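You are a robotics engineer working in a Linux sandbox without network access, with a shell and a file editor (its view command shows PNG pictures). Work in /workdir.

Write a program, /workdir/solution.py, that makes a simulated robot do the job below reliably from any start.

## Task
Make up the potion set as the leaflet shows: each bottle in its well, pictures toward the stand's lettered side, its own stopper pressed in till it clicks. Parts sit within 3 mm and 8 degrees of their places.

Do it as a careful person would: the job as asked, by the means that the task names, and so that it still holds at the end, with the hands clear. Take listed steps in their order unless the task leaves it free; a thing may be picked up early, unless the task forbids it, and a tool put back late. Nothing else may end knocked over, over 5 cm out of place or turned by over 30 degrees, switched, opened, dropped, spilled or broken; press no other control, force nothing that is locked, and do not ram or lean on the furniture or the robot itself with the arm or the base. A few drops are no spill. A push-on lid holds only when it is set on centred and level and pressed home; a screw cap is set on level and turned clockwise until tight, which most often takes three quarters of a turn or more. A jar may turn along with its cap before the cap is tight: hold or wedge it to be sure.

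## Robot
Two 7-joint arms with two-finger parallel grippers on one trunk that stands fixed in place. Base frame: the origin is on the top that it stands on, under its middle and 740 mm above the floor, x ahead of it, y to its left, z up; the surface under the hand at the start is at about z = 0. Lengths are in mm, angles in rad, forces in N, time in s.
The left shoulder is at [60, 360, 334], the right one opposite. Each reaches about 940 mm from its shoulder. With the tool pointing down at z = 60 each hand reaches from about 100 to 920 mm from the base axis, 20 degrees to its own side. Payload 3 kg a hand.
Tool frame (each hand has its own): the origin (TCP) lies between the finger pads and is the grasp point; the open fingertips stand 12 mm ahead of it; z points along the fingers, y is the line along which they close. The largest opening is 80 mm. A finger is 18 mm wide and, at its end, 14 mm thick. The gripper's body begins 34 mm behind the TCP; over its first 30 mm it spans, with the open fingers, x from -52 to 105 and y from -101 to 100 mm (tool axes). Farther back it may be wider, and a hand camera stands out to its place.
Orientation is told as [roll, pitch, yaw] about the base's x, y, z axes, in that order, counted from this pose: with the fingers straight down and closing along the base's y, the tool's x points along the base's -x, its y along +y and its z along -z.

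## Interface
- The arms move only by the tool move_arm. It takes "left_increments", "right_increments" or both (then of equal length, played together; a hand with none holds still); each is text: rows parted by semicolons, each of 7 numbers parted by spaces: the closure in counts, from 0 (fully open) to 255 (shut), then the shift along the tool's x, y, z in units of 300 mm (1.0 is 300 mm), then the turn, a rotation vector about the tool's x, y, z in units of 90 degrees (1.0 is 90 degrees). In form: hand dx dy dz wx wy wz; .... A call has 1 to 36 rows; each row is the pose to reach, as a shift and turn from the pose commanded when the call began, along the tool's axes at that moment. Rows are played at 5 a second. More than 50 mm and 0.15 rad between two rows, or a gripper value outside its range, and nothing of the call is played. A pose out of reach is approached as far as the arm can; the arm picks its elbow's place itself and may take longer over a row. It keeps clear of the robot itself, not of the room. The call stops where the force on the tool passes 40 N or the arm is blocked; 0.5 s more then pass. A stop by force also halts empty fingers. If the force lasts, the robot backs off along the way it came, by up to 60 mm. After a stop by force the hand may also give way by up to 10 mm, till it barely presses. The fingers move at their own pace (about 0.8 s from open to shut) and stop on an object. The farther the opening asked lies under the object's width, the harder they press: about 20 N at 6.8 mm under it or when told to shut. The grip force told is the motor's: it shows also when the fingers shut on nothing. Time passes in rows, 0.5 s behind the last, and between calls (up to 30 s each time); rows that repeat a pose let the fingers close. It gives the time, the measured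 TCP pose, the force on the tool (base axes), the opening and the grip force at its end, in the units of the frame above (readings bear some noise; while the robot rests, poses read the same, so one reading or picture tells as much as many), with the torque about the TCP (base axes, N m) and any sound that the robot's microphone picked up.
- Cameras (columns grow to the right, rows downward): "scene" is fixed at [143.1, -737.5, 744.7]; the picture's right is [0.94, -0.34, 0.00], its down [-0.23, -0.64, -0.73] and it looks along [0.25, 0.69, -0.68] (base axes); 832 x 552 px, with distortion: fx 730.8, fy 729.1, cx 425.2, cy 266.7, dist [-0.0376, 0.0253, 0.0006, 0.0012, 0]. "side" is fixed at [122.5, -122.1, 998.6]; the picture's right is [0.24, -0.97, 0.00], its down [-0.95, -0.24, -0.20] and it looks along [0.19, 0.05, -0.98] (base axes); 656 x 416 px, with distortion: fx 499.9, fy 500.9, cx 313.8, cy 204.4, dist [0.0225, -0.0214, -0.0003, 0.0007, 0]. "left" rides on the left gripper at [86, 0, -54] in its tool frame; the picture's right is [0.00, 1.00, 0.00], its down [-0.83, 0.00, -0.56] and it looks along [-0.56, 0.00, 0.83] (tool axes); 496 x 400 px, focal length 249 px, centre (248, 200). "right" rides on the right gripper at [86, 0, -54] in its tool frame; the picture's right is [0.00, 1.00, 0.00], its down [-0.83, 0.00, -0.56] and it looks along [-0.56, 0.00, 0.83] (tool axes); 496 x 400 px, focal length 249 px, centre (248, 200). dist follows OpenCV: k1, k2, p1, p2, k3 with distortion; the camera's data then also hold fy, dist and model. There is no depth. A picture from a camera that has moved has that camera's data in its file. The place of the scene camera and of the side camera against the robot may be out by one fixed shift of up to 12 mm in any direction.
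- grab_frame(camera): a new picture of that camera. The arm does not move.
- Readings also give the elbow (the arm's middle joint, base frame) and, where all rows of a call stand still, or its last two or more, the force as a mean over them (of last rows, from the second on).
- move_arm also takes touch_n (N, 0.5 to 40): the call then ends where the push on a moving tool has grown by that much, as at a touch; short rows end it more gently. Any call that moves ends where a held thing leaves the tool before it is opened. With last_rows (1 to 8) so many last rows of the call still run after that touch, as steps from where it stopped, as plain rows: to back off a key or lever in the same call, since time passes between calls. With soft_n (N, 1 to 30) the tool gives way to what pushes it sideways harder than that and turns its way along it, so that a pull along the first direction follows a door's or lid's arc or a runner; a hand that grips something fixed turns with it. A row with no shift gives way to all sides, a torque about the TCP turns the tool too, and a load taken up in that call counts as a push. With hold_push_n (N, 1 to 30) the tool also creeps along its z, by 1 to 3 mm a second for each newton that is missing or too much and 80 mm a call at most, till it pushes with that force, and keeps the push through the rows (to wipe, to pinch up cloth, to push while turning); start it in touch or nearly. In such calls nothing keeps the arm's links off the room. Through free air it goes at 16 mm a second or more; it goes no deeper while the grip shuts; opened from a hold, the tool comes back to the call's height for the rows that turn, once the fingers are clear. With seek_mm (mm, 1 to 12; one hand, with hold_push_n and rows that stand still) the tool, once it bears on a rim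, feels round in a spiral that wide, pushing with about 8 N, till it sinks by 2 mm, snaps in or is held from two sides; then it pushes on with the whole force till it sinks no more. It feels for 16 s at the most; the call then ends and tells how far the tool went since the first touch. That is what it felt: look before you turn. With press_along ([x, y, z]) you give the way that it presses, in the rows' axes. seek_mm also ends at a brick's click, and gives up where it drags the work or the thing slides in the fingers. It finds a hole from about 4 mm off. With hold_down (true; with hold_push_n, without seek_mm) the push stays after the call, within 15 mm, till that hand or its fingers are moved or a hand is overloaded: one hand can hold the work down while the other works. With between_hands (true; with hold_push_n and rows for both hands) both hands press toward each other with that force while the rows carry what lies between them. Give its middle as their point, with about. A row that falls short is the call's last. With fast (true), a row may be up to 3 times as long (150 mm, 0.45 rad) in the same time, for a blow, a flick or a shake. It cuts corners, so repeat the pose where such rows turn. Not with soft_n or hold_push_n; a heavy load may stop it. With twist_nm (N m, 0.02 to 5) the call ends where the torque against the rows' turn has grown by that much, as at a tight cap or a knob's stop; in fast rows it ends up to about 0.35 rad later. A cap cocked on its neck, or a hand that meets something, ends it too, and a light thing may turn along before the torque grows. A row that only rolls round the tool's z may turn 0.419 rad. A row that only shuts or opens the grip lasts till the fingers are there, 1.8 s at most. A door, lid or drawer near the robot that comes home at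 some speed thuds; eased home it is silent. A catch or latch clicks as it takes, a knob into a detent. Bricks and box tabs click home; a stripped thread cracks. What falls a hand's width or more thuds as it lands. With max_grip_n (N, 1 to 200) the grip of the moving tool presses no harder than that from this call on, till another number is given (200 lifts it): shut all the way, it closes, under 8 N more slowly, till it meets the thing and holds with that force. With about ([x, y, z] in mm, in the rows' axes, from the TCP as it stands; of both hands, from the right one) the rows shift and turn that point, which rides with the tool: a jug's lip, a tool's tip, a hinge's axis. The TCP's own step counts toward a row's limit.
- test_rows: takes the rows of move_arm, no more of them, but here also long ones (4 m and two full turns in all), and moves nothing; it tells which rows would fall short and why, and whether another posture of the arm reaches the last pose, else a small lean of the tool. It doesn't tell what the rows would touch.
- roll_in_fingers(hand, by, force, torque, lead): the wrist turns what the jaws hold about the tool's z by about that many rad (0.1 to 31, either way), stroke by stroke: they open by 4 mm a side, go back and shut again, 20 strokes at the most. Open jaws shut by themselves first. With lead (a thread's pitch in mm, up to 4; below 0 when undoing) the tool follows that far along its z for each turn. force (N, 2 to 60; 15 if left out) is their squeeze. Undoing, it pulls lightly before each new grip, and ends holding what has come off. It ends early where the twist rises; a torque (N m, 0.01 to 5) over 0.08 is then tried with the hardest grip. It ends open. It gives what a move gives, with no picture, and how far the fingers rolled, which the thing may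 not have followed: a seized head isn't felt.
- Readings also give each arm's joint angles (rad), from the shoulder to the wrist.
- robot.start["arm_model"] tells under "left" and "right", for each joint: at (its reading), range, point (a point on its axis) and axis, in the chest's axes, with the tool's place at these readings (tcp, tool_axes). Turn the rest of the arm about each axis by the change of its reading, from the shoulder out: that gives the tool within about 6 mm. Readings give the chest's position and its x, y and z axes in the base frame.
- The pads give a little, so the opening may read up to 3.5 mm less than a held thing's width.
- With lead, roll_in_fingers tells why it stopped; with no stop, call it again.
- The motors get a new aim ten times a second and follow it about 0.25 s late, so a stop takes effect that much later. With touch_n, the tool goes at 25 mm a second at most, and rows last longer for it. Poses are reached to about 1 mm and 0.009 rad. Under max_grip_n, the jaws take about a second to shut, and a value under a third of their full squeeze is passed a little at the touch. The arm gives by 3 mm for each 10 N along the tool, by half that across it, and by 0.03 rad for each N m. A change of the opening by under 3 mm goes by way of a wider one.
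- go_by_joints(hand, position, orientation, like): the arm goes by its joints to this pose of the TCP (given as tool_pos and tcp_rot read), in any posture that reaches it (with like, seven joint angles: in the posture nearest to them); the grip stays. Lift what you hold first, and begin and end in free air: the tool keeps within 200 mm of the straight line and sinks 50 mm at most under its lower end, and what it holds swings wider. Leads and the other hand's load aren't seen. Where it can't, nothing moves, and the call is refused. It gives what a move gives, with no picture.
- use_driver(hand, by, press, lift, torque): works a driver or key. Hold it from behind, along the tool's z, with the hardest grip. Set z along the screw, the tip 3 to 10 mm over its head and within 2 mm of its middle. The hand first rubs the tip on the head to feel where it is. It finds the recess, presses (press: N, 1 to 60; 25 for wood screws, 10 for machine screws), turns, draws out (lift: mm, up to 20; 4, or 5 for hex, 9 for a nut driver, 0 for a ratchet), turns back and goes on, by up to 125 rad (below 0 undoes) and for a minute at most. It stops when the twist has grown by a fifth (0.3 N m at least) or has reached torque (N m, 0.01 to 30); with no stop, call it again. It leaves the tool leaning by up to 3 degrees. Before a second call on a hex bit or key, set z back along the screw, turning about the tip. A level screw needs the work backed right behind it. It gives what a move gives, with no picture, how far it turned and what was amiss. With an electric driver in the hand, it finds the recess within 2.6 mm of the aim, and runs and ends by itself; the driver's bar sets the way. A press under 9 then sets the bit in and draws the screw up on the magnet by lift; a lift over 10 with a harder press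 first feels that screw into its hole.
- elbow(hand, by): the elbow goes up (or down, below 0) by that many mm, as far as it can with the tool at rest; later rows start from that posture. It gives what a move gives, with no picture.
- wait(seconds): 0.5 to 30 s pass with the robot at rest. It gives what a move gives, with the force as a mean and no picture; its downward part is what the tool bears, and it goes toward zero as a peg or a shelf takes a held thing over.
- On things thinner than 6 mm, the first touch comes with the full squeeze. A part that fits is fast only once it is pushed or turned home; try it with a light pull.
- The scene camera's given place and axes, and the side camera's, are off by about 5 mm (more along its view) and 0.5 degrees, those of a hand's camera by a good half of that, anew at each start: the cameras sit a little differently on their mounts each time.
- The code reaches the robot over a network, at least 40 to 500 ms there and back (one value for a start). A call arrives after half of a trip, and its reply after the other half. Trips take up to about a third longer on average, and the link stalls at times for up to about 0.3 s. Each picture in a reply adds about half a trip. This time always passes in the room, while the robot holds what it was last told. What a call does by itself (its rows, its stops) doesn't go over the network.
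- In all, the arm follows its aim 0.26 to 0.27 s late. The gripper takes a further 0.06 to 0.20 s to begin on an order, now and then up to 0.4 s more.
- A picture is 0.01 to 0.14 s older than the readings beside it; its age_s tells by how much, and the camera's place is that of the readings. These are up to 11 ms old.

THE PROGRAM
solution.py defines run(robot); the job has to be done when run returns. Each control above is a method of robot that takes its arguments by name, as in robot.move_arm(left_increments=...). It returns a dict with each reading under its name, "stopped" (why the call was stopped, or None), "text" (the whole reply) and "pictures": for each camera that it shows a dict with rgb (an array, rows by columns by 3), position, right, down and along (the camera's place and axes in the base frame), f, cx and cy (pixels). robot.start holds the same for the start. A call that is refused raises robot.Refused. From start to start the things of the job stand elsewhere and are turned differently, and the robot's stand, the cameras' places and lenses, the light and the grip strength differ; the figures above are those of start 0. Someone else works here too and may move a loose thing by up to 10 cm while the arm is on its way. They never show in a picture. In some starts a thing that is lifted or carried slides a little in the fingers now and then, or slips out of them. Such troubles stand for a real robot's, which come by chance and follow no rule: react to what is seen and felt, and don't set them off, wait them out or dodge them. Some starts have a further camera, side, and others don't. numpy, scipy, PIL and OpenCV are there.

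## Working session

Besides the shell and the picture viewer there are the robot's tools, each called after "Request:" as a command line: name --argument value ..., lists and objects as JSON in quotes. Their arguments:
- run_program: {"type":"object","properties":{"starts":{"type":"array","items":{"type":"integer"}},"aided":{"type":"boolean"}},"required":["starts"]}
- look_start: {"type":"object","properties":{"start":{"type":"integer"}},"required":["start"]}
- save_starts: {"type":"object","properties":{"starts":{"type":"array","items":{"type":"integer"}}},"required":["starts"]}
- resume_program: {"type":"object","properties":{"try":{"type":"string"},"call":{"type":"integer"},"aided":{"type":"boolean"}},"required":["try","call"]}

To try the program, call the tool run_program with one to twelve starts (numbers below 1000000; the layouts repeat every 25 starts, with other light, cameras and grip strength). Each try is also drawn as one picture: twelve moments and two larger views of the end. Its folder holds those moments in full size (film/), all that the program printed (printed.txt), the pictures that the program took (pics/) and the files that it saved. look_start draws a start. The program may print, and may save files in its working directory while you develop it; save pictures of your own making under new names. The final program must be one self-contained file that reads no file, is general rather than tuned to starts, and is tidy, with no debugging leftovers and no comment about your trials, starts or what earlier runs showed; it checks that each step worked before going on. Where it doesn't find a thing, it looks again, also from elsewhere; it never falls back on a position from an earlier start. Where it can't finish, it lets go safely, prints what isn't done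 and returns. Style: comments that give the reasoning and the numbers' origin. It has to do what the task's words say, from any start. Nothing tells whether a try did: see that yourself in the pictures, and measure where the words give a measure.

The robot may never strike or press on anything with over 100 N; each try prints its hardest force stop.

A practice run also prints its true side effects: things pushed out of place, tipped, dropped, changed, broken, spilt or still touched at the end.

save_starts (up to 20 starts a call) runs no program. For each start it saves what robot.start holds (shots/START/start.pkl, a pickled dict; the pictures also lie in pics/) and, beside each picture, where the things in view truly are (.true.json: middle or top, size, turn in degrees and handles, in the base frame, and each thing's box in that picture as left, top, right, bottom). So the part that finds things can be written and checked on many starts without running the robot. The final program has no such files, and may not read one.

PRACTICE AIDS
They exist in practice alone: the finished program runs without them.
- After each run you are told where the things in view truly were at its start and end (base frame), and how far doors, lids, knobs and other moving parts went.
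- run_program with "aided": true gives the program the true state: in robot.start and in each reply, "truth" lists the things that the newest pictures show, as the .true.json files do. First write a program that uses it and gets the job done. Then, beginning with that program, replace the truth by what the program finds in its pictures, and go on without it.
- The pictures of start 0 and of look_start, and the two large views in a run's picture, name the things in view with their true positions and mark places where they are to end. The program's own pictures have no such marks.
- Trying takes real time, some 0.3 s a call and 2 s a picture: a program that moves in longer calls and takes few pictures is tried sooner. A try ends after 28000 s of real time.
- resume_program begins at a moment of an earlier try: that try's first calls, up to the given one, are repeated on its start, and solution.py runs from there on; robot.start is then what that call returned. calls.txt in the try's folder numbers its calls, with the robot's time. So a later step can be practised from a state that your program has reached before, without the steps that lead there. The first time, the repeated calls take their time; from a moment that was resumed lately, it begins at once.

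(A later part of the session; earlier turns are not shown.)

```bash
cd /workdir; cat src/g_table.py src/d_room.py wrap.py t31.py
```

```text
# ------------------------------------------------- what is known of the table

STAND_SKIN = lattice(np.linspace(-114, 114, 30), np.linspace(-30, 30, 9), [STAND_TOP - 1])


def least_likeness(kind):
    """The likeness that tells a part from its look-alikes; the white eyeball stands out least from the table."""
    return 0.25 if kind.colour == 'white' else 0.36


def middle_of(kind, pose):
    return apply(pose, [0, 0, kind.height / 2])


class Table:
    """Where everything was last seen."""

    def __init__(self):
        self.stand = None
        self.at = {}         # each part's pose
        self.sure = set()    # the loose parts whose pose is beyond doubt
        self.shown = {}      # the pictures of each part since it last moved
        self.seated = set()  # the parts that are in their places
        self.leaflets, self.clutter = [], np.zeros((0, 3))

    def home(self, kind):
        """The part's place in the finished set."""
        if kind.is_bottle:
            return self.stand @ WELLS[BOTTLES.index(kind)]
        return self.at[PARTNER[kind]] @ SEAT

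    def loose(self):
        return [kind for kind in KINDS if kind in self.at and kind not in self.seated]

    def ahead(self, kind):
        """The table as it will be when this part's turn comes."""
        later = copy(self)
        later.at, later.seated = dict(self.at), self.seated | set(KINDS[:KINDS.index(kind)])
        for earlier in KINDS[:KINDS.index(kind)]:
            later.at[earlier] = later.home(earlier)
        return later

    def move_stand(self, stand):
        """Take a new measure of the stand; what is seated goes along."""
        for kind in self.seated:
            self.at[kind] = stand @ inverse(self.stand) @ self.at[kind]
        self.stand = stand

    def shape(self, kind):
        return SUNK[kind] if kind in self.seated else kind

    def bodies(self, *without):
        return [body for kind, pose in self.at.items() if kind not in without
                for body in bodies_of(self.shape(kind), pose)]

    def things(self, *without):
        rows = [balls(leaflet_points(self.leaflets), 8), balls(self.clutter, 2)]
        rows += [balls(apply(pose, kind.skin), 1) for kind, pose in self.at.items() if kind not in without]
        return np.vstack(rows + ([] if self.stand is None else [balls(apply(self.stand, STAND_SKIN), 1)]))

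    def follow_stand(self, views, hiders=()):
        """Measure the stand again by its gold lines.  Gives whether they are there, or None if too few show."""
        stand, agree, visible = fit_stand(views, self.stand, hiders=self.bodies() + list(hiders))
        if agree > max(8, 0.45 * visible):
            self.move_stand(stand)
            return True
        return False if visible > 12 and agree < 0.25 * visible else None

    def shows(self, kind, views):
        """Whether these pictures show a seated bottle where it should be."""
        masks = [view.free(in_front(view, self.bodies(kind), self.at[kind][:3, 3])) for view in views]
        return likeness(views, masks, SUNK[kind], self.at[kind]) > 0.5 * least_likeness(kind)

    def take_stand(self, views):
        """Find the stand, first where it was.  Once bottles hide its gold lines, they vouch for it instead."""
        if self.stand is not None and self.follow_stand(views):
            return True
        stand = find_stand(views)
        if stand is not None:
            self.move_stand(stand)
        return stand is not None or any(self.shows(kind, views) for kind in self.seated if kind.is_bottle)

    def take_parts(self, views):
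        """Find every loose part anew.  The bottles go first: they are large, and share the stoppers' colours."""
        for top, under in PARTNER.items():
            if under in self.seated and top not in self.seated and not self.shows(under, views):
                self.seated.remove(under)
        self.at = {kind: self.at[kind] for kind in self.seated}
        for kind in KINDS:
            if kind not in self.seated:
                self.search(kind, views)
                if kind in self.at and tilt_of(self.at[kind]) > 0.1:
                    self.sure.discard(kind)  # how a fallen part lies shows only from close by

    def search(self, kind, views, near=None):
        """Take the best match for a part, if there is any; a poor one still tells where to look."""
        pose, score = search_part(views, kind, self.bodies(kind), near,
                                  lambda places: before_leaflets(self.leaflets, places), self.at.get(kind))
        if near is not None:
            # With more freedom a fit always gets a little better, so it has to be clearly better.
            propped, propped_score = search_propped(views, kind, self.bodies(kind), near)
            if propped_score > 1.15 * score:
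                pose, score = propped, propped_score
        if kind.is_bottle:
            sunk_pose, sunk_score = search_well(views, kind, self.bodies(kind), self.home(kind))
            if sunk_score > 0.9 * score:
                pose, score = sunk_pose, sunk_score
        self.at.pop(kind, None)
        self.sure.discard(kind)
        if score > 0.4 * least_likeness(kind):
            self.at[kind], self.shown[kind] = pose, list(views)
        if score > least_likeness(kind):
            self.sure.add(kind)

    def matches(self, kind, view, pose, support):
        """A good half of the outline is proof enough; in the hand's shadow the colours may be too dark to tell."""
        mask = view.free(in_front(view, self.bodies(kind), pose[:3, 3]))
        return support > 0.55 or (support > 0.2 and likeness([view], [mask], self.shape(kind), pose)
                                  > 0.5 * least_likeness(kind))

    def follow(self, kind, view):
        """Measure a part again from close by.  Gives whether it is still where it was."""
        pose, support = refit([view], self.shape(kind), self.at[kind], self.bodies(kind))
        if not self.matches(kind, view, pose, support):
            return False
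        self.at[kind] = pose
        self.shown[kind].append(view)
        return True

    def sits(self, kind, view):
        """Whether the picture shows a seated bottle upright and at its full depth."""
        about = frame(origin=self.at[kind][:3, 3])
        pose, support = fit_part([view], SUNK[kind], self.at[kind], (0.4, 0.4, 3, 0.01, 0.01, 1e-6), about,
                                 (4, 2, 1), self.bodies(kind))
        return self.matches(kind, view, pose, support) and pose[2, 3] - self.at[kind][2, 3] < 3

    def label(self, kind):
        """The turn that brings a bottle's picture to -y (None while in doubt), and each turn with its odds."""
        turns, evidence, seen = label_evidence(self.shown[kind], kind, self.at[kind], self.bodies(kind))
        best = evidence.argmax()
        sure = evidence[best] > 0.4 * seen[best] and seen[best] > (0.4 if kind.flats else 0.9)
        # A picture that is on none of the other sides is on this one.
        sure |= bool(kind.flats) and np.sort(evidence)[-2] < -0.4 and evidence[best] > -0.05
        return turns[best] if sure else None, turns, np.exp(3 * np.clip(evidence, -1, 1))

    def free_spots(self, kind):
        """Three places in the middle of the table, in easy reach of both arms, that are far from everything."""
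        places, spots = lattice(np.arange(210, 451, 10), np.arange(-240, 141, 10)), []
        room = cKDTree(self.things(kind)[:, :2]).query(places)[0]
        worth = np.minimum(room, 100) - 0.03 * length(places - self.at[kind][:2, 3])
        for _ in range(3):
            spots.append(places[worth.argmax()])
            worth[length(places - spots[-1]) < 70] = -np.inf
        return spots


# ---------------------------------------------------- what else is on the table

LEAFLET_SLOPE = rad(63)  # a leaflet leans back on its own foot, and is 265 mm high


def find_leaflets(views):
    """The leaflets, from their print seen in two pictures.  Each is (x at y = 0, dx / dy, least y, greatest y)."""
    sift, matcher, points = cv2.SIFT_create(1500), cv2.BFMatcher(), [np.zeros((0, 3))]
    marks = [sift.detectAndCompute(cv2.cvtColor(view.raw, cv2.COLOR_RGB2GRAY), view.clear) for view in views]
    sights = [(view, *mark) for view, mark in zip(views, marks) if len(mark[0]) > 1]
    for (a, keys_a, codes_a), (b, keys_b, codes_b) in combinations(sights, 2):
        pairs = [m for m, n in matcher.knnMatch(codes_a, codes_b, k=2) if m.distance < 0.8 * n.distance]
        base = b.pose[:3, 3] - a.pose[:3, 3]
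        if not pairs or length(base) < 80:
            continue
        ray_a = a.rays(np.array([keys_a[m.queryIdx].pt for m in pairs]))
        ray_b = b.rays(np.array([keys_b[m.trainIdx].pt for m in pairs]))
        square = np.cross(ray_a, ray_b)
        reach = (np.cross(base, ray_b) * square).sum(1) / np.maximum(length(square) ** 2, 1e-6)
        meet = (np.abs(unit(square) @ base) < 6) & (length(square) > 0.15) & (reach > 0)
        points.append(a.pose[:3, 3] + ray_a[meet] * reach[meet, None])
    points = np.vstack(points)
    points = points[(points[:, 2] > 25) & (points[:, 2] < 280) & (points[:, 0] > 400) & (points[:, 0] < 850)]
    foot, y = points[:, 0] - points[:, 2] / np.tan(LEAFLET_SLOPE), points[:, 1]
    leaflets, taken = [], []
    while len(y) >= 12 and len(leaflets) < 3:
        # A sheet is 420 mm wide: try one about each point, at each likely slant.
        on = max(((np.abs(foot - foot[i] - slant * (y - y[i])) < 6) & (np.abs(y - y[i]) < 220)
                  for i in range(0, len(y), 1 + len(y) // 150) for slant in np.arange(-0.3, 0.31, 0.03)), key=np.sum)
        if on.sum() < 12:
            break
        slant, x = np.polyfit(y[on], foot[on], 1) if np.ptp(y[on]) > 100 else (0, foot[on].min() - 10)
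        low, high = np.percentile(y[on], [2, 98])
        # What was not seen of a sheet may lie to either side, but not in front of another sheet.
        spare = max(30, 420 - (high - low))
        leaflets.append((x, slant, max([low - spare] + [end for end in taken if end < low]),
                         min([high + spare] + [end for end in taken if end > high])))
        taken += [low, high]
        rest = (y < low - 30) | (y > high + 30)
        foot, y = foot[rest], y[rest]
    return leaflets


def leaflet_points(leaflets):
    sheets = [np.zeros((0, 3))]
    for x, slant, low, high in leaflets:
        y, z = lattice(np.arange(low, high + 1, 9), np.arange(0, 270, 9)).T
        sheets.append(np.c_[x + slant * y + z / np.tan(LEAFLET_SLOPE), y, z])
    return np.vstack(sheets)


def before_leaflets(leaflets, places):
    x, y = places[:, 0], places[:, 1]
    return np.all([x > -1e9] + [(y < low) | (y > high) | (x < x0 + slant * y + 5)
                                for x0, slant, low, high in leaflets], 0)


def find_clutter(views, known, leaflets):
    """Points on the things that are not the job's: the wooden rack, and the other kit on its blue mat."""
    masks = [view.free(known) for view in views]
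    xs, ys = np.arange(60, 620, 5.0), np.arange(-480, 560, 5.0)
    places = lattice(xs, ys)

    def level(z):
        return np.c_[places, np.full(len(places), z)]

    def solid(cells, size):
        cells = (cells & before_leaflets(leaflets, places)).reshape(len(xs), len(ys))
        return ndimage.binary_opening(cells, np.ones((size, size)))

    wood, seen = vote(views, 'wood', level(12), masks)
    points = [level(12)[solid((wood > 0.7) & (seen > 1), 3).ravel()]]
    patches, count = ndimage.label(solid(vote(views, 'blue', level(0), masks)[0] > 0.4, 2))
    if count:
        mat = np.zeros(patches.shape, np.uint8)
        blue = patches == 1 + np.bincount(patches[patches > 0] - 1).argmax()
        cv2.fillConvexPoly(mat, cv2.convexHull(cv2.findNonZero(np.uint8(blue))), 1)
        # Something stands where the pictures show no blue.  The white ghost is
        # 96 mm high and 61 mm wide; the rest of that kit stays under 50 mm.
        blue, seen = vote(views, 'blue', level(2), masks)
        taken = solid(ndimage.binary_erosion(mat).ravel() & (seen > 0) & (blue < 0.45), 5)
        inward = ndimage.distance_transform_edt(taken).ravel()
        points += [level(z)[inward > cells] for z, cells in ((10, 0), (28, 1.5), (48, 3))]
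        pale = np.mean([vote(views, 'pale', level(z), masks)[0] for z in (5, 25, 45, 65)], 0) ** 2 * (1 - blue)
        pale = ndimage.gaussian_filter(pale.reshape(taken.shape) * taken, 3.5)
        if pale.max() > 0.15:
            points += [np.c_[CIRCLE * radius + places[pale.argmax()], np.full(len(CIRCLE), z)] for z, radius in
                       ((10, 34), (25, 33), (40, 32), (55, 30), (70, 28), (82, 23), (92, 15), (100, 6))]
    return np.vstack(points)


# ===== development wrapper (not part of the final program) =====
import pickle, time, traceback, sys
np.set_printoptions(precision=2, suppress=True, linewidth=220)
_LOG, _TRACE = [], []
def _t(*a): _TRACE.append('[%d] ' % len(_LOG) + ' '.join(str(x) for x in a))
def _p(P): return '%s yaw %.1f tilt %.1f' % (P[:3, 3], np.degrees(heading(P[:, 0])), np.degrees(tilt_of(P))) if P is not None else None
class _Rec:
    def __init__(s, r): s.r, s.start, s.Refused = r, r.start, r.Refused
    def __getattr__(s, name):
        def call(**kw):
            try: rep = getattr(s.r, name)(**kw)
            except s.Refused as e:
                _LOG.append((name, kw, str(e))); _t('REFUSED', name, e); raise
            keep = dict(rep)
            keep['pictures'] = {c: dict(p, rgb=cv2.imencode('.png', np.asarray(p['rgb']))[1]) for c, p in rep.get('pictures', {}).items()}
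            _LOG.append((name, kw, keep))
            if name == 'move_arm':
                h = [k for k in kw if 'incr' in k][0].split('_')[0]
                extra = [l for l in rep['text'].split('\n') if not l.startswith(('left_', 'right_', 'chest', 't:')) and 'joints allow' not in l]
                _t('  move', h, kw[h + '_increments'].count(';') + 1, {k: v for k, v in kw.items() if 'incr' not in k}, 't', rep['t'], rep[h + '_tool_pos'], rep[h + '_tcp_rot'], 'F', rep[h + '_wrist_force'], 'w', rep[h + '_gripper_width'], rep[h + '_grip_force'], 'elb', round(rep[h + '_elbow'][2]), 'j3', rep[h + '_joint angles'][2], extra or '')
            elif name == 'go_by_joints': _t('  joints', np.array(kw['like']), rep[kw['hand'] + '_joint angles'], 't', rep['t'], rep['stopped'])
            elif name == 'test_rows' and 'fall short' in rep['text']: _t('  test', rep['text'][:300].replace('\n', ' '))
            return rep
        return call
def _spy(owner, name, show):
    old = owner[name] if isinstance(owner, dict) else getattr(owner, name)
    def new(*a, **k):
        r = old(*a, **k); m = show(r, *a, **k)
        if m: _t(name, m)
        return r
    owner.__setitem__(name, new) if isinstance(owner, dict) else setattr(owner, name, new)
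def _enter(owner, name):
    old = getattr(owner, name)
    def new(s, *a, **k):
        _t('>>', name, *[getattr(x, 'name', getattr(x, 'side', '')) for x in a]); return old(s, *a, **k)
    setattr(owner, name, new)
_G = globals()
_spy(_G, 'fit_stand', lambda r, v, *a, **k: '%d views %s agree %d of %d' % (len(v), _p(r[0]), r[1], r[2]) if sys._getframe(2).f_code.co_name not in ('find_stand', '<listcomp>') else None)
_spy(_G, 'search_part', lambda r, v, kind, *a, **k: '%s %s score %.2f' % (kind.name, _p(r[0]), r[1]))
_spy(_G, 'search_propped', lambda r, v, kind, *a, **k: '%s %s score %.2f' % (kind.name, _p(r[0]), r[1]))
_spy(_G, 'search_well', lambda r, v, kind, *a, **k: '%s %s score %.2f' % (kind.name, _p(r[0]), r[1]) if r[1] > 0.1 else None)
_spy(_G, 'fit_part', lambda r, v, kind, *a, **k: '%s %s%s support %.2f' % (kind.name, 'HELD ' if k.get('held') else '', _p(r[0]), r[1]) if len(v) < 2 else None)
_spy(_G, 'likeness', lambda r, v, *a: '%.2f' % r if sys._getframe(2).f_code.co_name not in ('search_part', '<genexpr>', '<listcomp>', 'best_of') else None)
_spy(_G, 'label_evidence', lambda r, v, kind, *a: '%s best %.0f ev %.2f seen %.2f %s' % (kind.name, np.degrees(r[0][r[1].argmax()]), r[1].max(), r[2][r[1].argmax()], (r[1], r[2]) if kind.flats else ''))
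_spy(Job, 'approach', lambda r, s, kind, *a: '%s %s cost %.1f final %s width %s height %s lean %.0f goal %s' % (kind.name, r.arm.side, r.cost, r.final, r.grasp.width, r.grasp.height, np.degrees(np.arcsin(r.grasp.tool[2, 0])), _p(r.goal)))
def _true(job, view):
    for t in _LOG[-1][2].get('truth') or []:
        n = t['name'].split()
        if n[0] == job.load.name.split()[0] and n[-1] == job.load.name.split()[-1]:
            mid = apply(view.tool @ job.held, [0, 0, job.load.height / 2])
            return 'TRUE-belief mid(base) %s %s' % (np.array(t['centre']) - mid, {k: v for k, v in t.items() if k in ('yaw', 'tilt')})
    return ''
_spy(Job, 'in_hand', lambda r, s, view, *a: 'belief %s %s' % (_p(s.held), _true(s, view)))
_spy(Job, 'inspect', lambda r, s, kind: '%s %s off %.1f' % (kind.name, _p(s.table.at[kind]), np.degrees(length(turn_between(s.table.at[kind], s.table.stand)))))
_spy(Arm, 'slide', lambda r, s, goal, *a, **k: 'to %s miss %s' % (goal[:3, 3], (s.pose[:3, 3] - goal[:3, 3])))
_spy(Arm, 'look', lambda r, s: '%s tool %s cam-reading %s' % (s.side, r.tool[:3, 3], r.tool[:3, 3] - s.pose[:3, 3]))
for _n in ('survey', 'calibrate', 'find_label', 'take', 'place', 'find', 'back_off', 'inspect', 'set_down', 'press', 'insert'):
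    if hasattr(Job, _n): _enter(Job, _n)
_oinit = Setback.__init__
def _sinit(s, *a): _oinit(s, *a); _t('SETBACK', *a)
Setback.__init__ = _sinit
_STATES = {}
_olook = Arm.look
def _look(s):
    v = _olook(s); v.call = len(_LOG); return v
Arm.look = _look
_obring = Job.bring
def _bring(job, kind, *a, **kw):
    tb = job.table
    _STATES[len(_LOG)] = dict(stand=tb.stand, at={k.name: p for k, p in tb.at.items()}, sure=[k.name for k in tb.sure], seated=[k.name for k in tb.seated], leaflets=tb.leaflets, clutter=tb.clutter,
        cams={a.side: (a.camera.mount, a.camera.grey, a.camera.calibrated) for a in job.arms}, arm=job.arm.side, shown={k.name: [v.call for v in vs] for k, vs in tb.shown.items()})
    _t('== bring', kind.name, kw)
    return _obring(job, kind, *a, **kw)
Job.bring = _bring
def _resume(robot):
    import glob
    name, call = open('/workdir/resume.txt').read().split(); call = int(call)
    d = glob.glob('/workdir/runs/%s*' % name)[0]
    start, log = pickle.load(open(d + '/log.pkl', 'rb')); st = pickle.load(open(d + '/states.pkl', 'rb'))[call]
    _LOG.extend(log[:call]); now = robot.start; robot.start = dict(start, **now)
    job = Job(robot); tb = job.table; K = {k.name: k for k in KINDS}; A = {a.side: a for a in job.arms}
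    for h, (m, g, c) in st['cams'].items():
        A[h].camera.mount, A[h].camera.grey, A[h].camera.calibrated = m, g, c; A[h].order = min(80, A[h].opening + 0.4)
    def view(n):
        h = log[n - 1][1]['camera']; p = log[n - 1][2]['pictures'][h]
        w = [l[2][h + '_gripper_width'] for l in log[:n] if l[0] == 'move_arm' and not isinstance(l[2], str)][-1]
        v = View(A[h].camera, dict(p, rgb=cv2.imdecode(p['rgb'], 1)), w); v.call = n; return v
    V = {n: view(n) for n in set(sum(st['shown'].values(), []))}
    tb.stand, tb.leaflets, tb.clutter = st['stand'], st['leaflets'], st['clutter']
    tb.at = {K[n]: p for n, p in st['at'].items()}; tb.sure = {K[n] for n in st['sure']}; tb.seated = {K[n] for n in st['seated']}
    tb.shown = {K[n]: [V[c] for c in cs] for n, cs in st['shown'].items()}; job.arm = A[st['arm']]
    job.lost = False
    job.finish()
_run = run
def run(robot):
    t0 = time.time()
    rec = _Rec(robot)
    try: (_resume if robot.start['t'] > 1 else _run)(rec)
    except Exception: print(traceback.format_exc()[-300:]); _t(traceback.format_exc())
    start = dict(rec.start, pictures={}); pickle.dump(_STATES, open('states.pkl', 'wb'))
    pickle.dump((start, _LOG), open('log.pkl', 'wb')); open('trace.txt', 'w').write('\n'.join(_TRACE) + '\n')
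    print('calls', len(_LOG), 'real %.0f s' % (time.time() - t0))
exec(open('st.py').read())
def P(p): return '%s yaw %.0f tilt %.0f'%(p[:3,3].round(),np.degrees(heading(p[:,2] if tilt_of(p)>.1 else p[:,0])),np.degrees(tilt_of(p)))
def show(job,k,ready):
    t=time.time(); M=job.plan(k,ready); print(k.name,P(job.table.at[k]),len(M),'%.0f s'%(time.time()-t))
    for m in M[:200:50]: print('    ',m.arm.side,'%.1f'%m.cost,m.final,'w',m.grasp.width,'h',m.grasp.height,'gc %.1f'%m.grasp.cost,'take',np.degrees(m.arm.fold(job.table.at[k]@m.grasp.tool)[3:5]).round(),'give',np.degrees(m.arm.fold(m.goal@m.grasp.tool)[3:5]).round(),P(m.goal))
show(Run('017_start23').job(202),STOPPERS[0],True)
show(Run('017_start16').job(311),STOPPERS[2],True)
show(Run('017_start18').job(140),BOTTLES[0],False)
show(Run('017_start18').job(496),STOPPERS[0],True)
for n in ('017_start16','017_start18','017_start23','017_start21','016_start2'):
    r=Run(n); job=r.job(min(r.states)); t=time.time(); k=job.in_the_way(BOTTLES[0],False); print(n,k and k.name,'%.1f s'%(time.time()-t))
    if k: show(job,k,False)
```

```bash
cd /workdir; cat src/a_shapes.py; cat st.py ed.py
```

```text
"""Make up the potion set: four bottles into their wells, then a stopper into each.

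Everything is measured with the two hand cameras, whose poses the robot gives to
0.1 mm.  Lengths are in mm, angles in rad, forces in N; a pose is a 4 x 4 matrix.
"""
from contextlib import suppress
from copy import copy
from dataclasses import dataclass, field, replace
from itertools import combinations, islice
from operator import itemgetter

import cv2
import numpy as np
from scipy import ndimage
from scipy.optimize import least_squares
from scipy.spatial import cKDTree
from scipy.spatial.transform import Rotation

TURN = 2 * np.pi
UP = np.array([0.0, 0.0, 1.0])
rad = np.radians
score_of = itemgetter(0)  # for pairs of a score and what it is for


# ------------------------------------------------------------------ geometry

def frame(axes=np.eye(3), origin=(0, 0, 0)):
    pose = np.eye(4)
    pose[:3, :3], pose[:3, 3] = axes, origin
    return pose


def shift(x, y, z):
    return frame(origin=(x, y, z))


def spin(axis, angle):
    return frame(Rotation.from_euler(axis, angle).as_matrix())


def nudge(six):
    """The pose of a shift (first three numbers) and a rotation vector (last three)."""
    return frame(Rotation.from_rotvec(six[3:]).as_matrix(), six[:3])


def turn_between(a, b):
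    """Rotation vector from pose a to pose b, in a's axes."""
    return Rotation.from_matrix(a[:3, :3].T @ b[:3, :3]).as_rotvec()


def inverse(pose):
    return frame(pose[:3, :3].T, -pose[:3, :3].T @ pose[:3, 3])


def apply(pose, points):
    return np.asarray(points, float) @ pose[:3, :3].T + pose[:3, 3]


def length(vectors):
    return np.linalg.norm(vectors, axis=-1)


def unit(vectors):
    return vectors / np.maximum(length(vectors), 1e-9)[..., None]


def wrap(angle):
    return (angle + np.pi) % TURN - np.pi


def heading(vector):
    return np.arctan2(vector[1], vector[0])


def tilt_of(pose):
    return np.arccos(np.clip(pose[2, 2], -1, 1))


def lattice(*ranges):
    """All points of a grid, given as one array of values for each coordinate."""
    return np.stack(np.meshgrid(*ranges, indexing='ij'), -1).reshape(-1, len(ranges))


# -------------------------------------------------------------------- shapes
# The sizes of the set's parts, as measured in close pictures and between the jaws.
# A part's frame has its origin under the middle of its foot; a bottle's picture
# and the stand's letters both face -y, so a seated bottle has the stand's axes.

def polygon(corners, rx=1.0, ry=None, first=0.0):
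    angles = first + np.arange(corners) * TURN / corners
    return np.c_[rx * np.cos(angles), (ry or rx) * np.sin(angles)]


CIRCLE = polygon(24)


@dataclass(eq=False)
class Piece:
    """A convex piece: a cross-section, scaled at a few heights."""
    colour: str
    section: np.ndarray
    profile: list

    def __post_init__(self):
        self.corners = np.vstack([self.ring(z) for z, _ in self.profile])

    def ring(self, z):
        scale = np.interp(z, *zip(*self.profile))
        return np.c_[self.section * scale, np.full(len(self.section), z)]


@dataclass(eq=False)
class Kind:
    name: str
    colour: str
    pieces: list
    mark: float        # height of the middle of the coloured body or head
    flats: tuple = ()  # directions in which a bottle has faces for the pads
    rests: tuple = ()  # tilts at which it can lie on the table

    def __post_init__(self):
        self.corners = np.vstack([piece.corners for piece in self.pieces])
        self.height = self.corners[:, 2].max()
        self.is_bottle = self.height > 60
        self.turns = bool(self.flats) or self.colour == 'cyan'  # whether its outline shows a turn about its axis
        self.skin = np.vstack([piece.ring(z)[::max(1, len(piece.section) // 12)] for piece in self.pieces
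                               for z in np.r_[piece.profile[0][0]:piece.profile[-1][0]:7, piece.profile[-1][0]]])


def bottle(name, colour, section, flats):
    return Kind(name + ' bottle', colour,
                [Piece(colour, section, [(0, 0.88), (1.9, 1), (47.5, 1), (51, 0.94), (54.5, 0.8)]),
                 Piece(colour, CIRCLE, [(54, 8.9), (67, 8.9)]),
                 Piece(colour, CIRCLE, [(67, 10.25), (70.1, 10.25)])],
                25, tuple(rad(flats)), (rad(90),))


def stopper(name, colour, head, mark, rests):
    return Kind(name + ' stopper', colour,
                [Piece('cork', CIRCLE, [(0, 4.5), (2, 6.3), (9, 6.3)]),
                 Piece('cork', CIRCLE, [(9.4, 10.2), (17.3, 10.2), (18.3, 9.2)])] + head,
                mark, rests=tuple(rad(rests)))


# In the order of the leaflet's steps, which is also that of the wells.
BOTTLES = [bottle('six-sided', 'orange', polygon(6, 18.5), range(30, 360, 60)),
           bottle('round', 'green', polygon(32, 16), ()),
           bottle('oval', 'red', polygon(32, 19, 12.5), (90, 270)),
           bottle('square', 'purple', polygon(4, 15 * 2 ** 0.5, first=TURN / 8), range(0, 360, 90))]
STOPPERS = [
    stopper('crystal', 'cyan', [Piece('cyan', polygon(6), [(18.3, 7.5), (36, 10.3), (49.3, 0.3)])], 31, (94,)),
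    stopper('toadstool', 'red',
            [Piece('white', CIRCLE, [(18.3, 5.5), (27.9, 4.5)]),
             Piece('red', CIRCLE, [(27.9, 12.9), (30.8, 13), (36, 9.2), (38.3, 5.5), (39.5, 1)])], 30, (82, 135)),
    stopper('eyeball', 'white',
            [Piece('white', CIRCLE, [(28.4 - 11.5 * np.cos(a), 11.5 * np.sin(a)) for a in np.linspace(0.5, 2.5, 10)]),
             Piece('green', CIRCLE, [(37.7, 6), (39.4, 3.3), (40, 1)])], 28.4, (88,)),
    stopper('pumpkin', 'orange',
            [Piece('orange', CIRCLE, [(18.3, 9), (19, 11.2), (22, 12.1), (26, 12.4), (30, 12.3), (33.5, 10.5), (35, 4)]),
             Piece('stem', polygon(8), [(35, 1.8), (42, 1.8)])], 26, (80, 134))]
KINDS = BOTTLES + STOPPERS
PARTNER = dict(zip(STOPPERS, BOTTLES))  # the bottle that the leaflet shows under each stopper

STAND_TOP, WELL_DEPTH, PLUG_LENGTH = 20.0, 16.0, 9.0
STAND_OUTLINE = np.array([(-114, -22), (-70, -33), (114, -24), (114, 24), (-70, 33), (-114, 22)], float)
WELLS = [shift(x, 0, 4) for x in (-84, -28, 28, 84)]  # a seated bottle in the stand's frame
SEAT = shift(0, 0, 61)                                # a seated stopper in its bottle's frame


def sunk(kind):
    """What shows of a seated part: a bottle stands 16 mm deep in its well, and a stopper's plug is hidden."""
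    body = kind.pieces[0]
    shown = [replace(body, profile=[(STAND_TOP - 4.5, 1)] + body.profile[2:])] if kind.is_bottle else []
    return replace(kind, pieces=shown + kind.pieces[1:])


SUNK = {kind: sunk(kind) for kind in KINDS}
"""state(run, call) -> table (saved state at or before that call), view(n)"""
exec(open('/workdir/replay.py').read())
class Run:
    def __init__(s,name):
        s.dir=glob.glob(f'/workdir/runs/{name}*')[0]; s.start,s.log=pickle.load(open(s.dir+'/log.pkl','rb')); s.states=pickle.load(open(s.dir+'/states.pkl','rb'))
        st=s.states[max(s.states)]; s.cams={h:Camera(*c) for h,c in st['cams'].items()}
    def view(s,n):
        h=s.log[n-1][1]['camera']; p=s.log[n-1][2]['pictures'][h]
        w=([l[2][h+'_gripper_width'] for l in s.log[:n] if l[0]=='move_arm' and not isinstance(l[2],str)] or [80])[-1]
        v=View(s.cams[h],dict(p,rgb=cv2.imdecode(p['rgb'],1)),w); v.call=n; return v
    def frames(s,a=1,b=None): return [n for n in range(a,min(b or 9999,len(s.log))+1) if s.log[n-1][0]=='grab_frame']
    def truth(s,n,kind,exact=False):
        for l in s.log[(n-1 if exact else 0):n][::-1]:
            for t in (l[2].get('truth') or [] if not isinstance(l[2],str) else []):
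                if (kind_of(t['name']) is kind) if kind!='stand' else 'stand' in t['name']: return t
    def job(s,n):
        c=max(k for k in s.states if k<=n); st=s.states[c]
        class R: pass
        r=R(); r.start=dict(s.start); r.Refused=KeyError
        job=Job(r); tb=job.table; K={k.name:k for k in KINDS}
        for a in job.arms:
            a.camera=s.cams[a.side]; a.reading=[l[2] for l in s.log[:c] if l[0] in('move_arm','go_by_joints') and not isinstance(l[2],str)][-1]
        tb.stand,tb.leaflets,tb.clutter=st['stand'],st['leaflets'],st['clutter']
        tb.at={K[k]:p for k,p in st['at'].items()}; tb.sure={K[k] for k in st['sure']}; tb.seated={K[k] for k in st['seated']}
        job.arm=[a for a in job.arms if a.side==st['arm']][0]; job.call=c
        return job
def crop(v,point,half_mm=35,size=200,layer=None):
    c=v.project(np.array([point]))[0]; half=half_mm*v.focal/v.depth(np.array(point)); k=size/2/half
    M=np.array([[k,0,size/2-k*c[0]],[0,k,size/2-k*c[1]]])
    src=v.raw[:,:,::-1].copy() if layer is None else np.uint8(np.dstack([v.layer(layer)*255]*3))
    im=cv2.warpAffine(src,M,(size,size),flags=cv2.INTER_CUBIC); cv2.putText(im,str(v.call),(2,12),0,.45,(0,255,255),1); return im
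def sheet(ims,cols,name='v/a.png'):
    ims=list(ims); ims+=[ims[0]*0]*(-len(ims)%cols); cv2.imwrite('/workdir/'+name,np.vstack([np.hstack(ims[i:i+cols]) for i in range(0,len(ims),cols)]))
def sub(p,a,b):
    s=open(p).read(); assert a in s,(p,a); open(p,'w').write(s.replace(a,b))
def between(p,a,b,new):
    s=open(p).read(); i=s.index(a); j=s.index(b,i) if b else len(s); open(p,'w').write(s[:i]+new+s[j:])
A,B,C,D,E,F,G,H,W=['/workdir/src/'+n+'.py' for n in 'a_shapes b_view c_parts d_room e_arm f_plan g_table h_job'.split()]+['/workdir/wrap.py']
```

```bash
cd /workdir; cat src/c_parts.py
```

```text
# ----------------------------------------------------------------- the parts

def layered(view, kind, pose):
    """The part's pieces from front to back, each with the corners of its outline."""
    eye = apply(inverse(pose), view.pose[:3, 3])[2]
    for piece in sorted(kind.pieces, key=lambda p: max(p.profile[0][0] - eye, eye - p.profile[-1][0])):
        pixels = view.project(apply(pose, piece.corners))
        hull = cv2.convexHull(pixels.astype(np.float32), returnPoints=False)[:, 0]
        yield piece, piece.corners[hull], pixels[hull]


def outline(view, kind, pose):
    """Points of the part on the edges that this view shows, their outward direction and their colour."""
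    shapes = []
    for piece, corners, pixels in layered(view, kind, pose):
        sides = np.roll(pixels, -1, 0) - pixels
        shapes.append((piece, corners, pixels, length(sides), unit(np.c_[sides[:, 1], -sides[:, 0]])))
    points, normals, colours = [], [], []
    for i, (piece, corners, pixels, sides, outward) in enumerate(shapes):
        ends = np.r_[0, np.cumsum(sides)]
        marks = np.arange(1, ends[-1], max(2, ends[-1] / 150))
        side = np.searchsorted(ends, marks) - 1
        share = ((marks - ends[side]) / sides[side])[:, None]
        on_edge = corners[side] * (1 - share) + np.roll(corners, -1, 0)[side] * share
        places = view.project(apply(pose, on_edge))
        keep = np.ones(len(marks), bool)
        for j, (other, _, others, _, out) in enumerate(shapes):
            if j < i or (j > i and other.colour == piece.colour):
                keep &= ((places[:, None] - others) * out).sum(2).max(1) > 1.5
        points.append(on_edge[keep])
        normals.append(outward[side[keep]])
        colours += [piece.colour] * keep.sum()
    return np.vstack(points), np.vstack(normals), np.array(colours)


def find_edges(view, mask, kind, pose, reach):
    """Look for the part's edges within reach (mm) of its outline.

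    An edge is a step in the picture where the piece's own colour ends.  Gives
    points of the part, the edges' places and directions, and a weight from 0 to 1.
    """
    points, normals, colours = outline(view, kind, pose)
    pixels = view.project(apply(pose, points))
    span = max(2.0, reach * view.focal / max(view.depth(apply(pose, points)).mean(), 30))
    shown = np.all([sample(mask, pixels + k * normals) > 0.9 for k in (-2, 0, 2)], 0)
    points, normals, colours, pixels = points[shown], normals[shown], colours[shown], pixels[shown]
    steps = np.arange(-np.ceil(span) - 3, np.ceil(span) + 3.1, 0.5)
    places = pixels[:, None] + steps[:, None] * normals[:, None]
    rgb = sample(view.layer('rgb'), places)
    own = np.zeros(places.shape[:2])
    for colour in set(colours):
        own[colours == colour] = sample(view.layer(colour), places[colours == colour])
    inside = np.max([own[:, k:k - 12] for k in (0, 2, 4)], 0)
    outside = (own[:, 10:-2] + own[:, 12:]) / 2
    step = length(rgb[:, 8:-4] - rgb[:, 4:-8]) / (length(rgb[:, 6:-6]) + 0.3) ** 0.5
    prior = np.exp(-0.3 * (steps[6:-6] / span) ** 2) * sample(mask, places[:, 6:-6])
    # White has no hue to tell it from the table, so there the step itself counts for more.
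    agreement = np.clip(inside - 0.7 * outside, 0, 1) + np.where(colours == 'white', 0.5, 0.1)[:, None]
    at, _ = peak(step * agreement * prior)
    rows, near = np.arange(len(at)), np.round(at).astype(int)
    weight = ramp(step[rows, near], 0.02, 0.12) * np.clip(agreement[rows, near], 0, 1)
    # The colour only chooses the step.  Its place is where the light, which is
    # about the square of a pixel's value, changes fastest: blur leaves that in place.
    change = length(rgb[:, 8:-4] ** 2 - rgb[:, 4:-8] ** 2)
    at, _ = peak(change * (np.abs(np.arange(step.shape[1]) - near[:, None]) <= 3))
    return points, pixels + (steps[6] + at / 2)[:, None] * normals, normals, weight


def fit_part(views, kind, prior, slack, about=None, reaches=(5, 2.5, 1, 1), hiders=(), held=False):
    """Fit a part's pose to its edges; gives the pose and the share of its outline that agrees.

    slack tells how far the pose may stray from the prior along and round the
    axes of `about` (the part's own, if none).  A held part is given in the tool frame.
    """
    about = prior if about is None else about
    slack = np.array(slack, float)
    masks = [view.free(in_front(view, hiders, (view.tool @ prior if held else prior)[:3, 3])) for view in views]
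    x, support = np.zeros(6), 0.0

    def posed(x, view=None):
        pose = about @ nudge(x * slack) @ inverse(about) @ prior
        return view.tool @ pose if held and view else pose

    for reach in reaches:
        edges = [(view, *find_edges(view, mask, kind, posed(x, view), reach)) for view, mask in zip(views, masks)
                 if view.depth(apply(posed(x, view), kind.corners)).min() > 12]
        weight = np.concatenate([np.zeros(0)] + [edge[4] for edge in edges])
        if weight.sum() < 6:
            return posed(x), 0.0

        def misses(x, edges=edges):
            return np.concatenate([((view.project(apply(posed(x, view), points)) - found) * normals).sum(1)
                                   for view, points, found, normals, _ in edges])

        gaps = misses(x)
        slopes = np.array([(misses(x + 0.01 * e) - gaps) / 0.01 for e in np.eye(6)]).T
        change = np.zeros(6)
        for tolerance in np.geomspace(max(reach, 1), max(reach / 4, 0.5), 6):
            # Neighbouring edge points err alike, so each counts as if it were good to 1.5 pixels only.
            w = weight / (1 + ((gaps + slopes @ change) / tolerance) ** 2) ** 1.5 / 1.5 ** 2
            change = -np.linalg.solve(slopes.T * w @ slopes + np.eye(6), slopes.T * w @ gaps + x)
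        x = x + change
        support = np.mean(np.minimum(2 * weight, 1) * (np.abs(gaps + slopes @ change) < 1))
    return posed(x), support


def in_front(view, bodies, point):
    """Those convex bodies that lie nearer to the camera than the point."""
    eye = view.pose[:3, 3]
    return [body for body in bodies if length(body.mean(0)[:2] - eye[:2]) < length(point[:2] - eye[:2]) + 5]


def bodies_of(kind, pose):
    return [apply(pose, piece.corners) for piece in kind.pieces]


def likeness(views, masks, kind, pose):
    """How well the part, put there, explains the colours: they should fill its outline and end at it."""
    tally = {piece.colour: np.zeros(2) for piece in kind.pieces}
    spill = weight = 0.0
    for view, mask in zip(views, masks):
        corners = apply(pose, kind.corners)
        if view.depth(corners).min() < 30:
            continue
        pixels = view.project(corners)
        low = np.maximum(pixels.min(0).astype(int) - 6, 0)
        high = np.minimum(pixels.max(0).astype(int) + 8, mask.shape[::-1])
        if np.any(high - low < 8):
            continue
        window = np.s_[low[1]:high[1], low[0]:high[0]]
        drawn = np.zeros(mask[window].shape, np.uint8)
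        pieces = list(layered(view, kind, pose))[::-1]
        for number, (_, _, hull) in enumerate(pieces, 1):
            cv2.fillConvexPoly(drawn, np.round((hull - low) * 8).astype(np.int32), number, shift=3)
        shown = mask[window] > 0
        inside = (drawn > 0) & shown
        border = (cv2.dilate(drawn, np.ones((11, 11), np.uint8)) > 0) & (drawn == 0) & shown
        if inside.sum() > 20 and border.any():
            share = inside.sum() / np.count_nonzero(drawn)
            for number, (piece, _, _) in enumerate(pieces, 1):
                fits = view.layer(piece.colour)[window][(drawn == number) & shown]
                tally[piece.colour] += share / inside.sum() * np.array([fits.sum(), fits.size])
            spill += share * view.layer(kind.colour)[window][border].mean()
            weight += share
    if weight == 0:
        return 0.0
    # Each colour has to be there: a small piece such as the iris counts for more than its area.
    filled, area = np.array([row for row in tally.values() if row[1] > 0]).T
    filled = np.exp(np.average(np.log(filled / area + 0.05), weights=area ** 0.5)) - 0.05
    return (filled * weight - 1.3 * spill) / (weight + 0.2)


def resting(kind, tilt, yaw, roll, place):
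    """The pose of the part at rest on the table, with its coloured middle over this place."""
    pose = spin('z', yaw) @ spin('y', tilt) @ spin('z', roll)
    middle = apply(pose, [0, 0, kind.mark])
    return shift(place[0] - middle[0], place[1] - middle[1], -apply(pose, kind.corners)[:, 2].min()) @ pose


def refit(views, kind, pose, hiders=(), reaches=(5, 2.5, 1, 1)):
    """Fit a part that rests somewhere.

    It can slide and turn.  A fallen one may also be propped up or rolled over, but one picture can't tell that.
    """
    if tilt_of(pose) < 1e-3:
        slack = (8, 8, 1e-3, 1e-6, 1e-6, 0.3 if kind.turns else 1e-6)
        return fit_part(views, kind, pose, slack, None, reaches, hiders)
    about = frame(origin=apply(pose, [0, 0, kind.mark])) @ spin('z', heading(pose[:, 2]))
    slack = (6, 6, 1, 0.1 if kind.flats else 1e-6, 0.04, 0.2) if len(views) > 1 else (6, 6, 1e-3, 1e-6, 1e-6, 0.2)
    return fit_part(views, kind, pose, slack, about, reaches, hiders)


def climb(views, masks, kind, pose, freedoms):
    """Shift and turn a rough guess, in ever smaller steps, for as long as its likeness grows.

    freedoms are among along, across, up, roll, pitch and yaw (0 to 5).
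    """
    best = likeness(views, masks, kind, pose)
    for step in kind.height * np.array([0.2, 0.1, 0.05]):
        for _ in range(3):
            before = best
            for freedom in freedoms:
                about = frame(origin=apply(pose, [0, 0, kind.mark])) @ spin('z', heading(pose[:, 2]))
                six = np.eye(6)[freedom] * (step if freedom < 3 else 2 * step / kind.height)
                tries = [about @ nudge(sign * six) @ inverse(about) @ pose for sign in (-1, 1)]
                best, pose = max([(best, pose)] + [(likeness(views, masks, kind, p), p) for p in tries], key=score_of)
            if best == before:
                break
    return pose


def search_part(views, kind, known=(), near=None, within=None, last=None):
    """Look for one part, standing or lying.  Gives its pose and likeness, or None and 0.

    known are the convex bodies of parts already found, whose pixels are spoken for; within
    tells for an array of places whether the part can be there; last is where it was seen before.
    """
    masks = [view.free(known) for view in views]
    xs, ys = np.arange(-60, 640, 4.0), np.arange(-580, 440, 4.0)
    if near is not None:
        xs, ys = xs[np.abs(xs - near[0]) < 130], ys[np.abs(ys - near[1]) < 130]
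    places = lattice(xs, ys)
    guesses = {False: [], True: []}
    for fallen in guesses:
        # The white eyeball is told by its iris or, on its side, by its cork.
        colour, heights = kind.colour, [12] if fallen else [10, 30, 50, 65] if kind.is_bottle else [kind.mark]
        if colour == 'white':
            colour, heights = ('cork', [10]) if fallen else ('green', [38])
        votes = [vote(views, colour, np.c_[places, np.full(len(places), z)], masks) for z in heights]
        plan = np.mean([share * seen / (seen + 0.3) for share, seen in votes], 0)
        plan = (plan if within is None else plan * within(places)).reshape(len(xs), len(ys))
        plan = ndimage.gaussian_filter(plan, 1.0) - ndimage.gaussian_filter(plan, 7.0)
        tops = np.flatnonzero((plan == ndimage.maximum_filter(plan, 7)) & (plan > 0.08))
        for place in places[tops[np.argsort(-plan.flat[tops])[:5]]]:
            if not fallen:
                poses = [resting(kind, 0, yaw, 0, place) for yaw in (rad([0, 45, 90, 135]) if kind.flats else [0])]
            else:
                ahead = 15 if kind.colour == 'white' else 0
                poses = [resting(kind, tilt, yaw, -kind.flats[0] if kind.flats else 0,
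                                 place + ahead * np.array([np.cos(yaw), np.sin(yaw)]))
                         for tilt in kind.rests for yaw in np.arange(12) * TURN / 12]
            scored = sorted(((likeness(views, masks, kind, pose), pose) for pose in poses), key=score_of, reverse=True)
            guesses[fallen] += scored[:3 if fallen else 2]
    standing, lying = ([pose for _, pose in sorted(some, key=score_of, reverse=True)[:4]] for some in guesses.values())
    # The middle of a lying part's colour is ill defined, so those guesses are too rough for its edges.
    poses = standing + [climb(views, masks, kind, pose, (0, 1, 5)) for pose in lying]
    if last is not None and apply(last, kind.corners)[:, 2].min() < 2:
        poses.append(last)
    return best_of(views, masks, kind, [refit(views, kind, pose, known, (9, 6, 3, 2)) for pose in poses])


def best_of(views, masks, kind, fits):
    """Of some fitted poses, each with its support, the one that the colours bear out best, and its score."""
    scored = [(pose, likeness(views, masks, kind, pose) * (0.6 + 0.4 * support)) for pose, support in fits]
    return max(scored + [(None, 0.0)], key=lambda pair: pair[1])


def search_propped(views, kind, known, near):
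    """Look for a part at any height and slant: it may have dropped onto the stand, into a well or against the rack.

    This takes close pictures from several sides.  Gives its pose and likeness, or None and 0.
    """
    masks = [view.free(known) for view in views]
    ranges = [near[0] + np.arange(-110, 111, 5), near[1] + np.arange(-110, 111, 5), np.arange(0, 111, 5)]
    points, guesses = lattice(*ranges), []
    slants = [np.eye(4)] + [spin('z', yaw) @ spin('y', tilt) @ spin('z', -kind.flats[0] if kind.flats else 0)
                            for tilt in rad([30, 60, 90, 120, 150]) for yaw in np.arange(12) * TURN / 12]
    for colour, height in [(kind.colour, kind.mark)] + [('cork', 13)] * (not kind.is_bottle):
        share, seen = vote(views, colour, points, masks)
        space = (share * seen / (seen + 1)).reshape([len(values) for values in ranges])
        space = ndimage.gaussian_filter(space, 1.3) - ndimage.gaussian_filter(space, 5.0)
        tops = np.flatnonzero((space == ndimage.maximum_filter(space, 5)) & (space > 0.08))
        for point in points[tops[np.argsort(-space.flat[tops])[:3]]]:
            poses = [shift(*point) @ slant @ shift(0, 0, -height) for slant in slants]
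            scored = sorted(((likeness(views, masks, kind, pose), pose) for pose in poses), key=score_of, reverse=True)
            guesses += scored[:3]
    fits = []
    for _, start in sorted(guesses, key=score_of, reverse=True)[:4]:
        start = climb(views, masks, kind, start, (0, 1, 2, 4, 5))
        for roll in rad([0, 45, 90, 135] if kind.flats else [0]):
            pose = start @ spin('z', roll)
            pose, support = fit_part(views, kind, pose, (10, 10, 10, 0.3, 0.3, 0.3 if kind.turns else 1e-6),
                                     pose @ shift(0, 0, kind.mark), (10, 7, 4, 2, 1), known)
            if tilt_of(pose) < 0.1:  # then it stands on something level
                foot = apply(pose, [0, 0, kind.mark]) - kind.mark * UP
                pose = shift(*foot) @ spin('z', heading(pose[:, 0]))
            # Nothing sinks into the table, and a bottle does not come to rest on its neck.
            if apply(pose, kind.corners)[:, 2].min() > -2 and not (kind.is_bottle and tilt_of(pose) > rad(130)):
                fits.append((pose, support))
    return best_of(views, masks, kind, fits)


def search_well(views, kind, known, well):
    """Look for a bottle in its own well, which hides its foot.  Gives its pose and likeness."""
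    fit = fit_part(views, SUNK[kind], well, (1, 1, 1e-3, 1e-6, 1e-6, 0.03 if kind.flats else 1e-6), hiders=known)
    return best_of(views, [view.free(known) for view in views], SUNK[kind], [fit])


def label_evidence(views, kind, pose, hiders=()):
    """For each turn of the bottle about its axis that leaves its shape as it is: is the picture on -y then?

    Gives the turns, the evidence (above 0 for, below 0 against) and how well that side was seen.
    The label is cream, 17 mm wide (20 on the oval) and reaches from 21.5 to 44 mm.
    """
    turns = np.array(kind.flats) + TURN / 4 if kind.flats else np.arange(0, TURN, rad(1))
    front = kind.pieces[0].section[kind.pieces[0].section[:, 1] < 1e-6]
    front = front[np.argsort(front[:, 0])]
    edge = 10 if kind.colour == 'red' else 8.5
    label = lattice(np.linspace(2, 2 * edge - 2, 7) - edge, np.linspace(24, 41.5, 6))
    around = lattice(np.linspace(-6, 6, 5), [12, 17, 47])
    if not kind.flats:  # the round one can be turned anyhow, so the label's sides are needed too
        label = np.vstack([label] + 2 * [lattice([-edge + 0.6, edge - 0.6], np.linspace(24, 41.5, 6))])
        around = np.vstack([around] + [lattice([-edge - k, edge + k], np.linspace(24, 41.5, 6)) for k in (0.6, 1.5, 3)])
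    x, z = np.vstack([label, around]).T
    patch = np.c_[x, np.interp(x, *front.T), z]
    poses = np.array([pose @ spin('z', turn) for turn in turns])
    points = patch @ poses[:, :3, :3].transpose(0, 2, 1) + poses[:, None, :3, 3]
    evidence, seen = np.zeros(len(turns)), np.zeros(len(turns))
    for view in views:
        middle = points[:, :len(label)].mean(1)
        depth = view.depth(middle)
        if depth.min() < 30:
            continue
        pixels = view.project(points)
        shown = sample(view.free(in_front(view, hiders, pose[:3, 3])), pixels) > 0.9
        facing = -(unit(view.pose[:3, 3] - middle) * poses[:, :3, 1]).sum(1)
        # Gloss thins the bottle's colour out but keeps its hue, which the label has not.
        own = sample(view.layer('tint ' + kind.colour), pixels)
        if kind.colour == 'orange':
            # Cream is only 10 degrees yellower than orange, so there the hue is compared with the bottle's own.
            hue = hue_step(HUES['orange'][0], sample(view.layer('hue'), pixels))
            bare = (shown & (facing > 0.25)[:, None] & (own > 0.5))[:, len(label):]
            own = own * ramp(hue - (np.median(hue[:, len(label):][bare]) if bare.any() else 0), 7, 3)
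        on, off = ((own * shown)[:, part].sum(1) / np.maximum(shown[:, part].sum(1), 1)
                   for part in (np.s_[:len(label)], np.s_[len(label):]))
        weight = ramp(facing, 0.25, 0.6) * ramp(shown.mean(1), 0.5, 0.9) * ramp(depth, 600, 200) * ramp(off, 0.2, 0.6)
        evidence += weight * (1 - 2 * np.minimum(on / np.maximum(off, 0.05), 1))
        seen += weight
    return turns, evidence, seen
```

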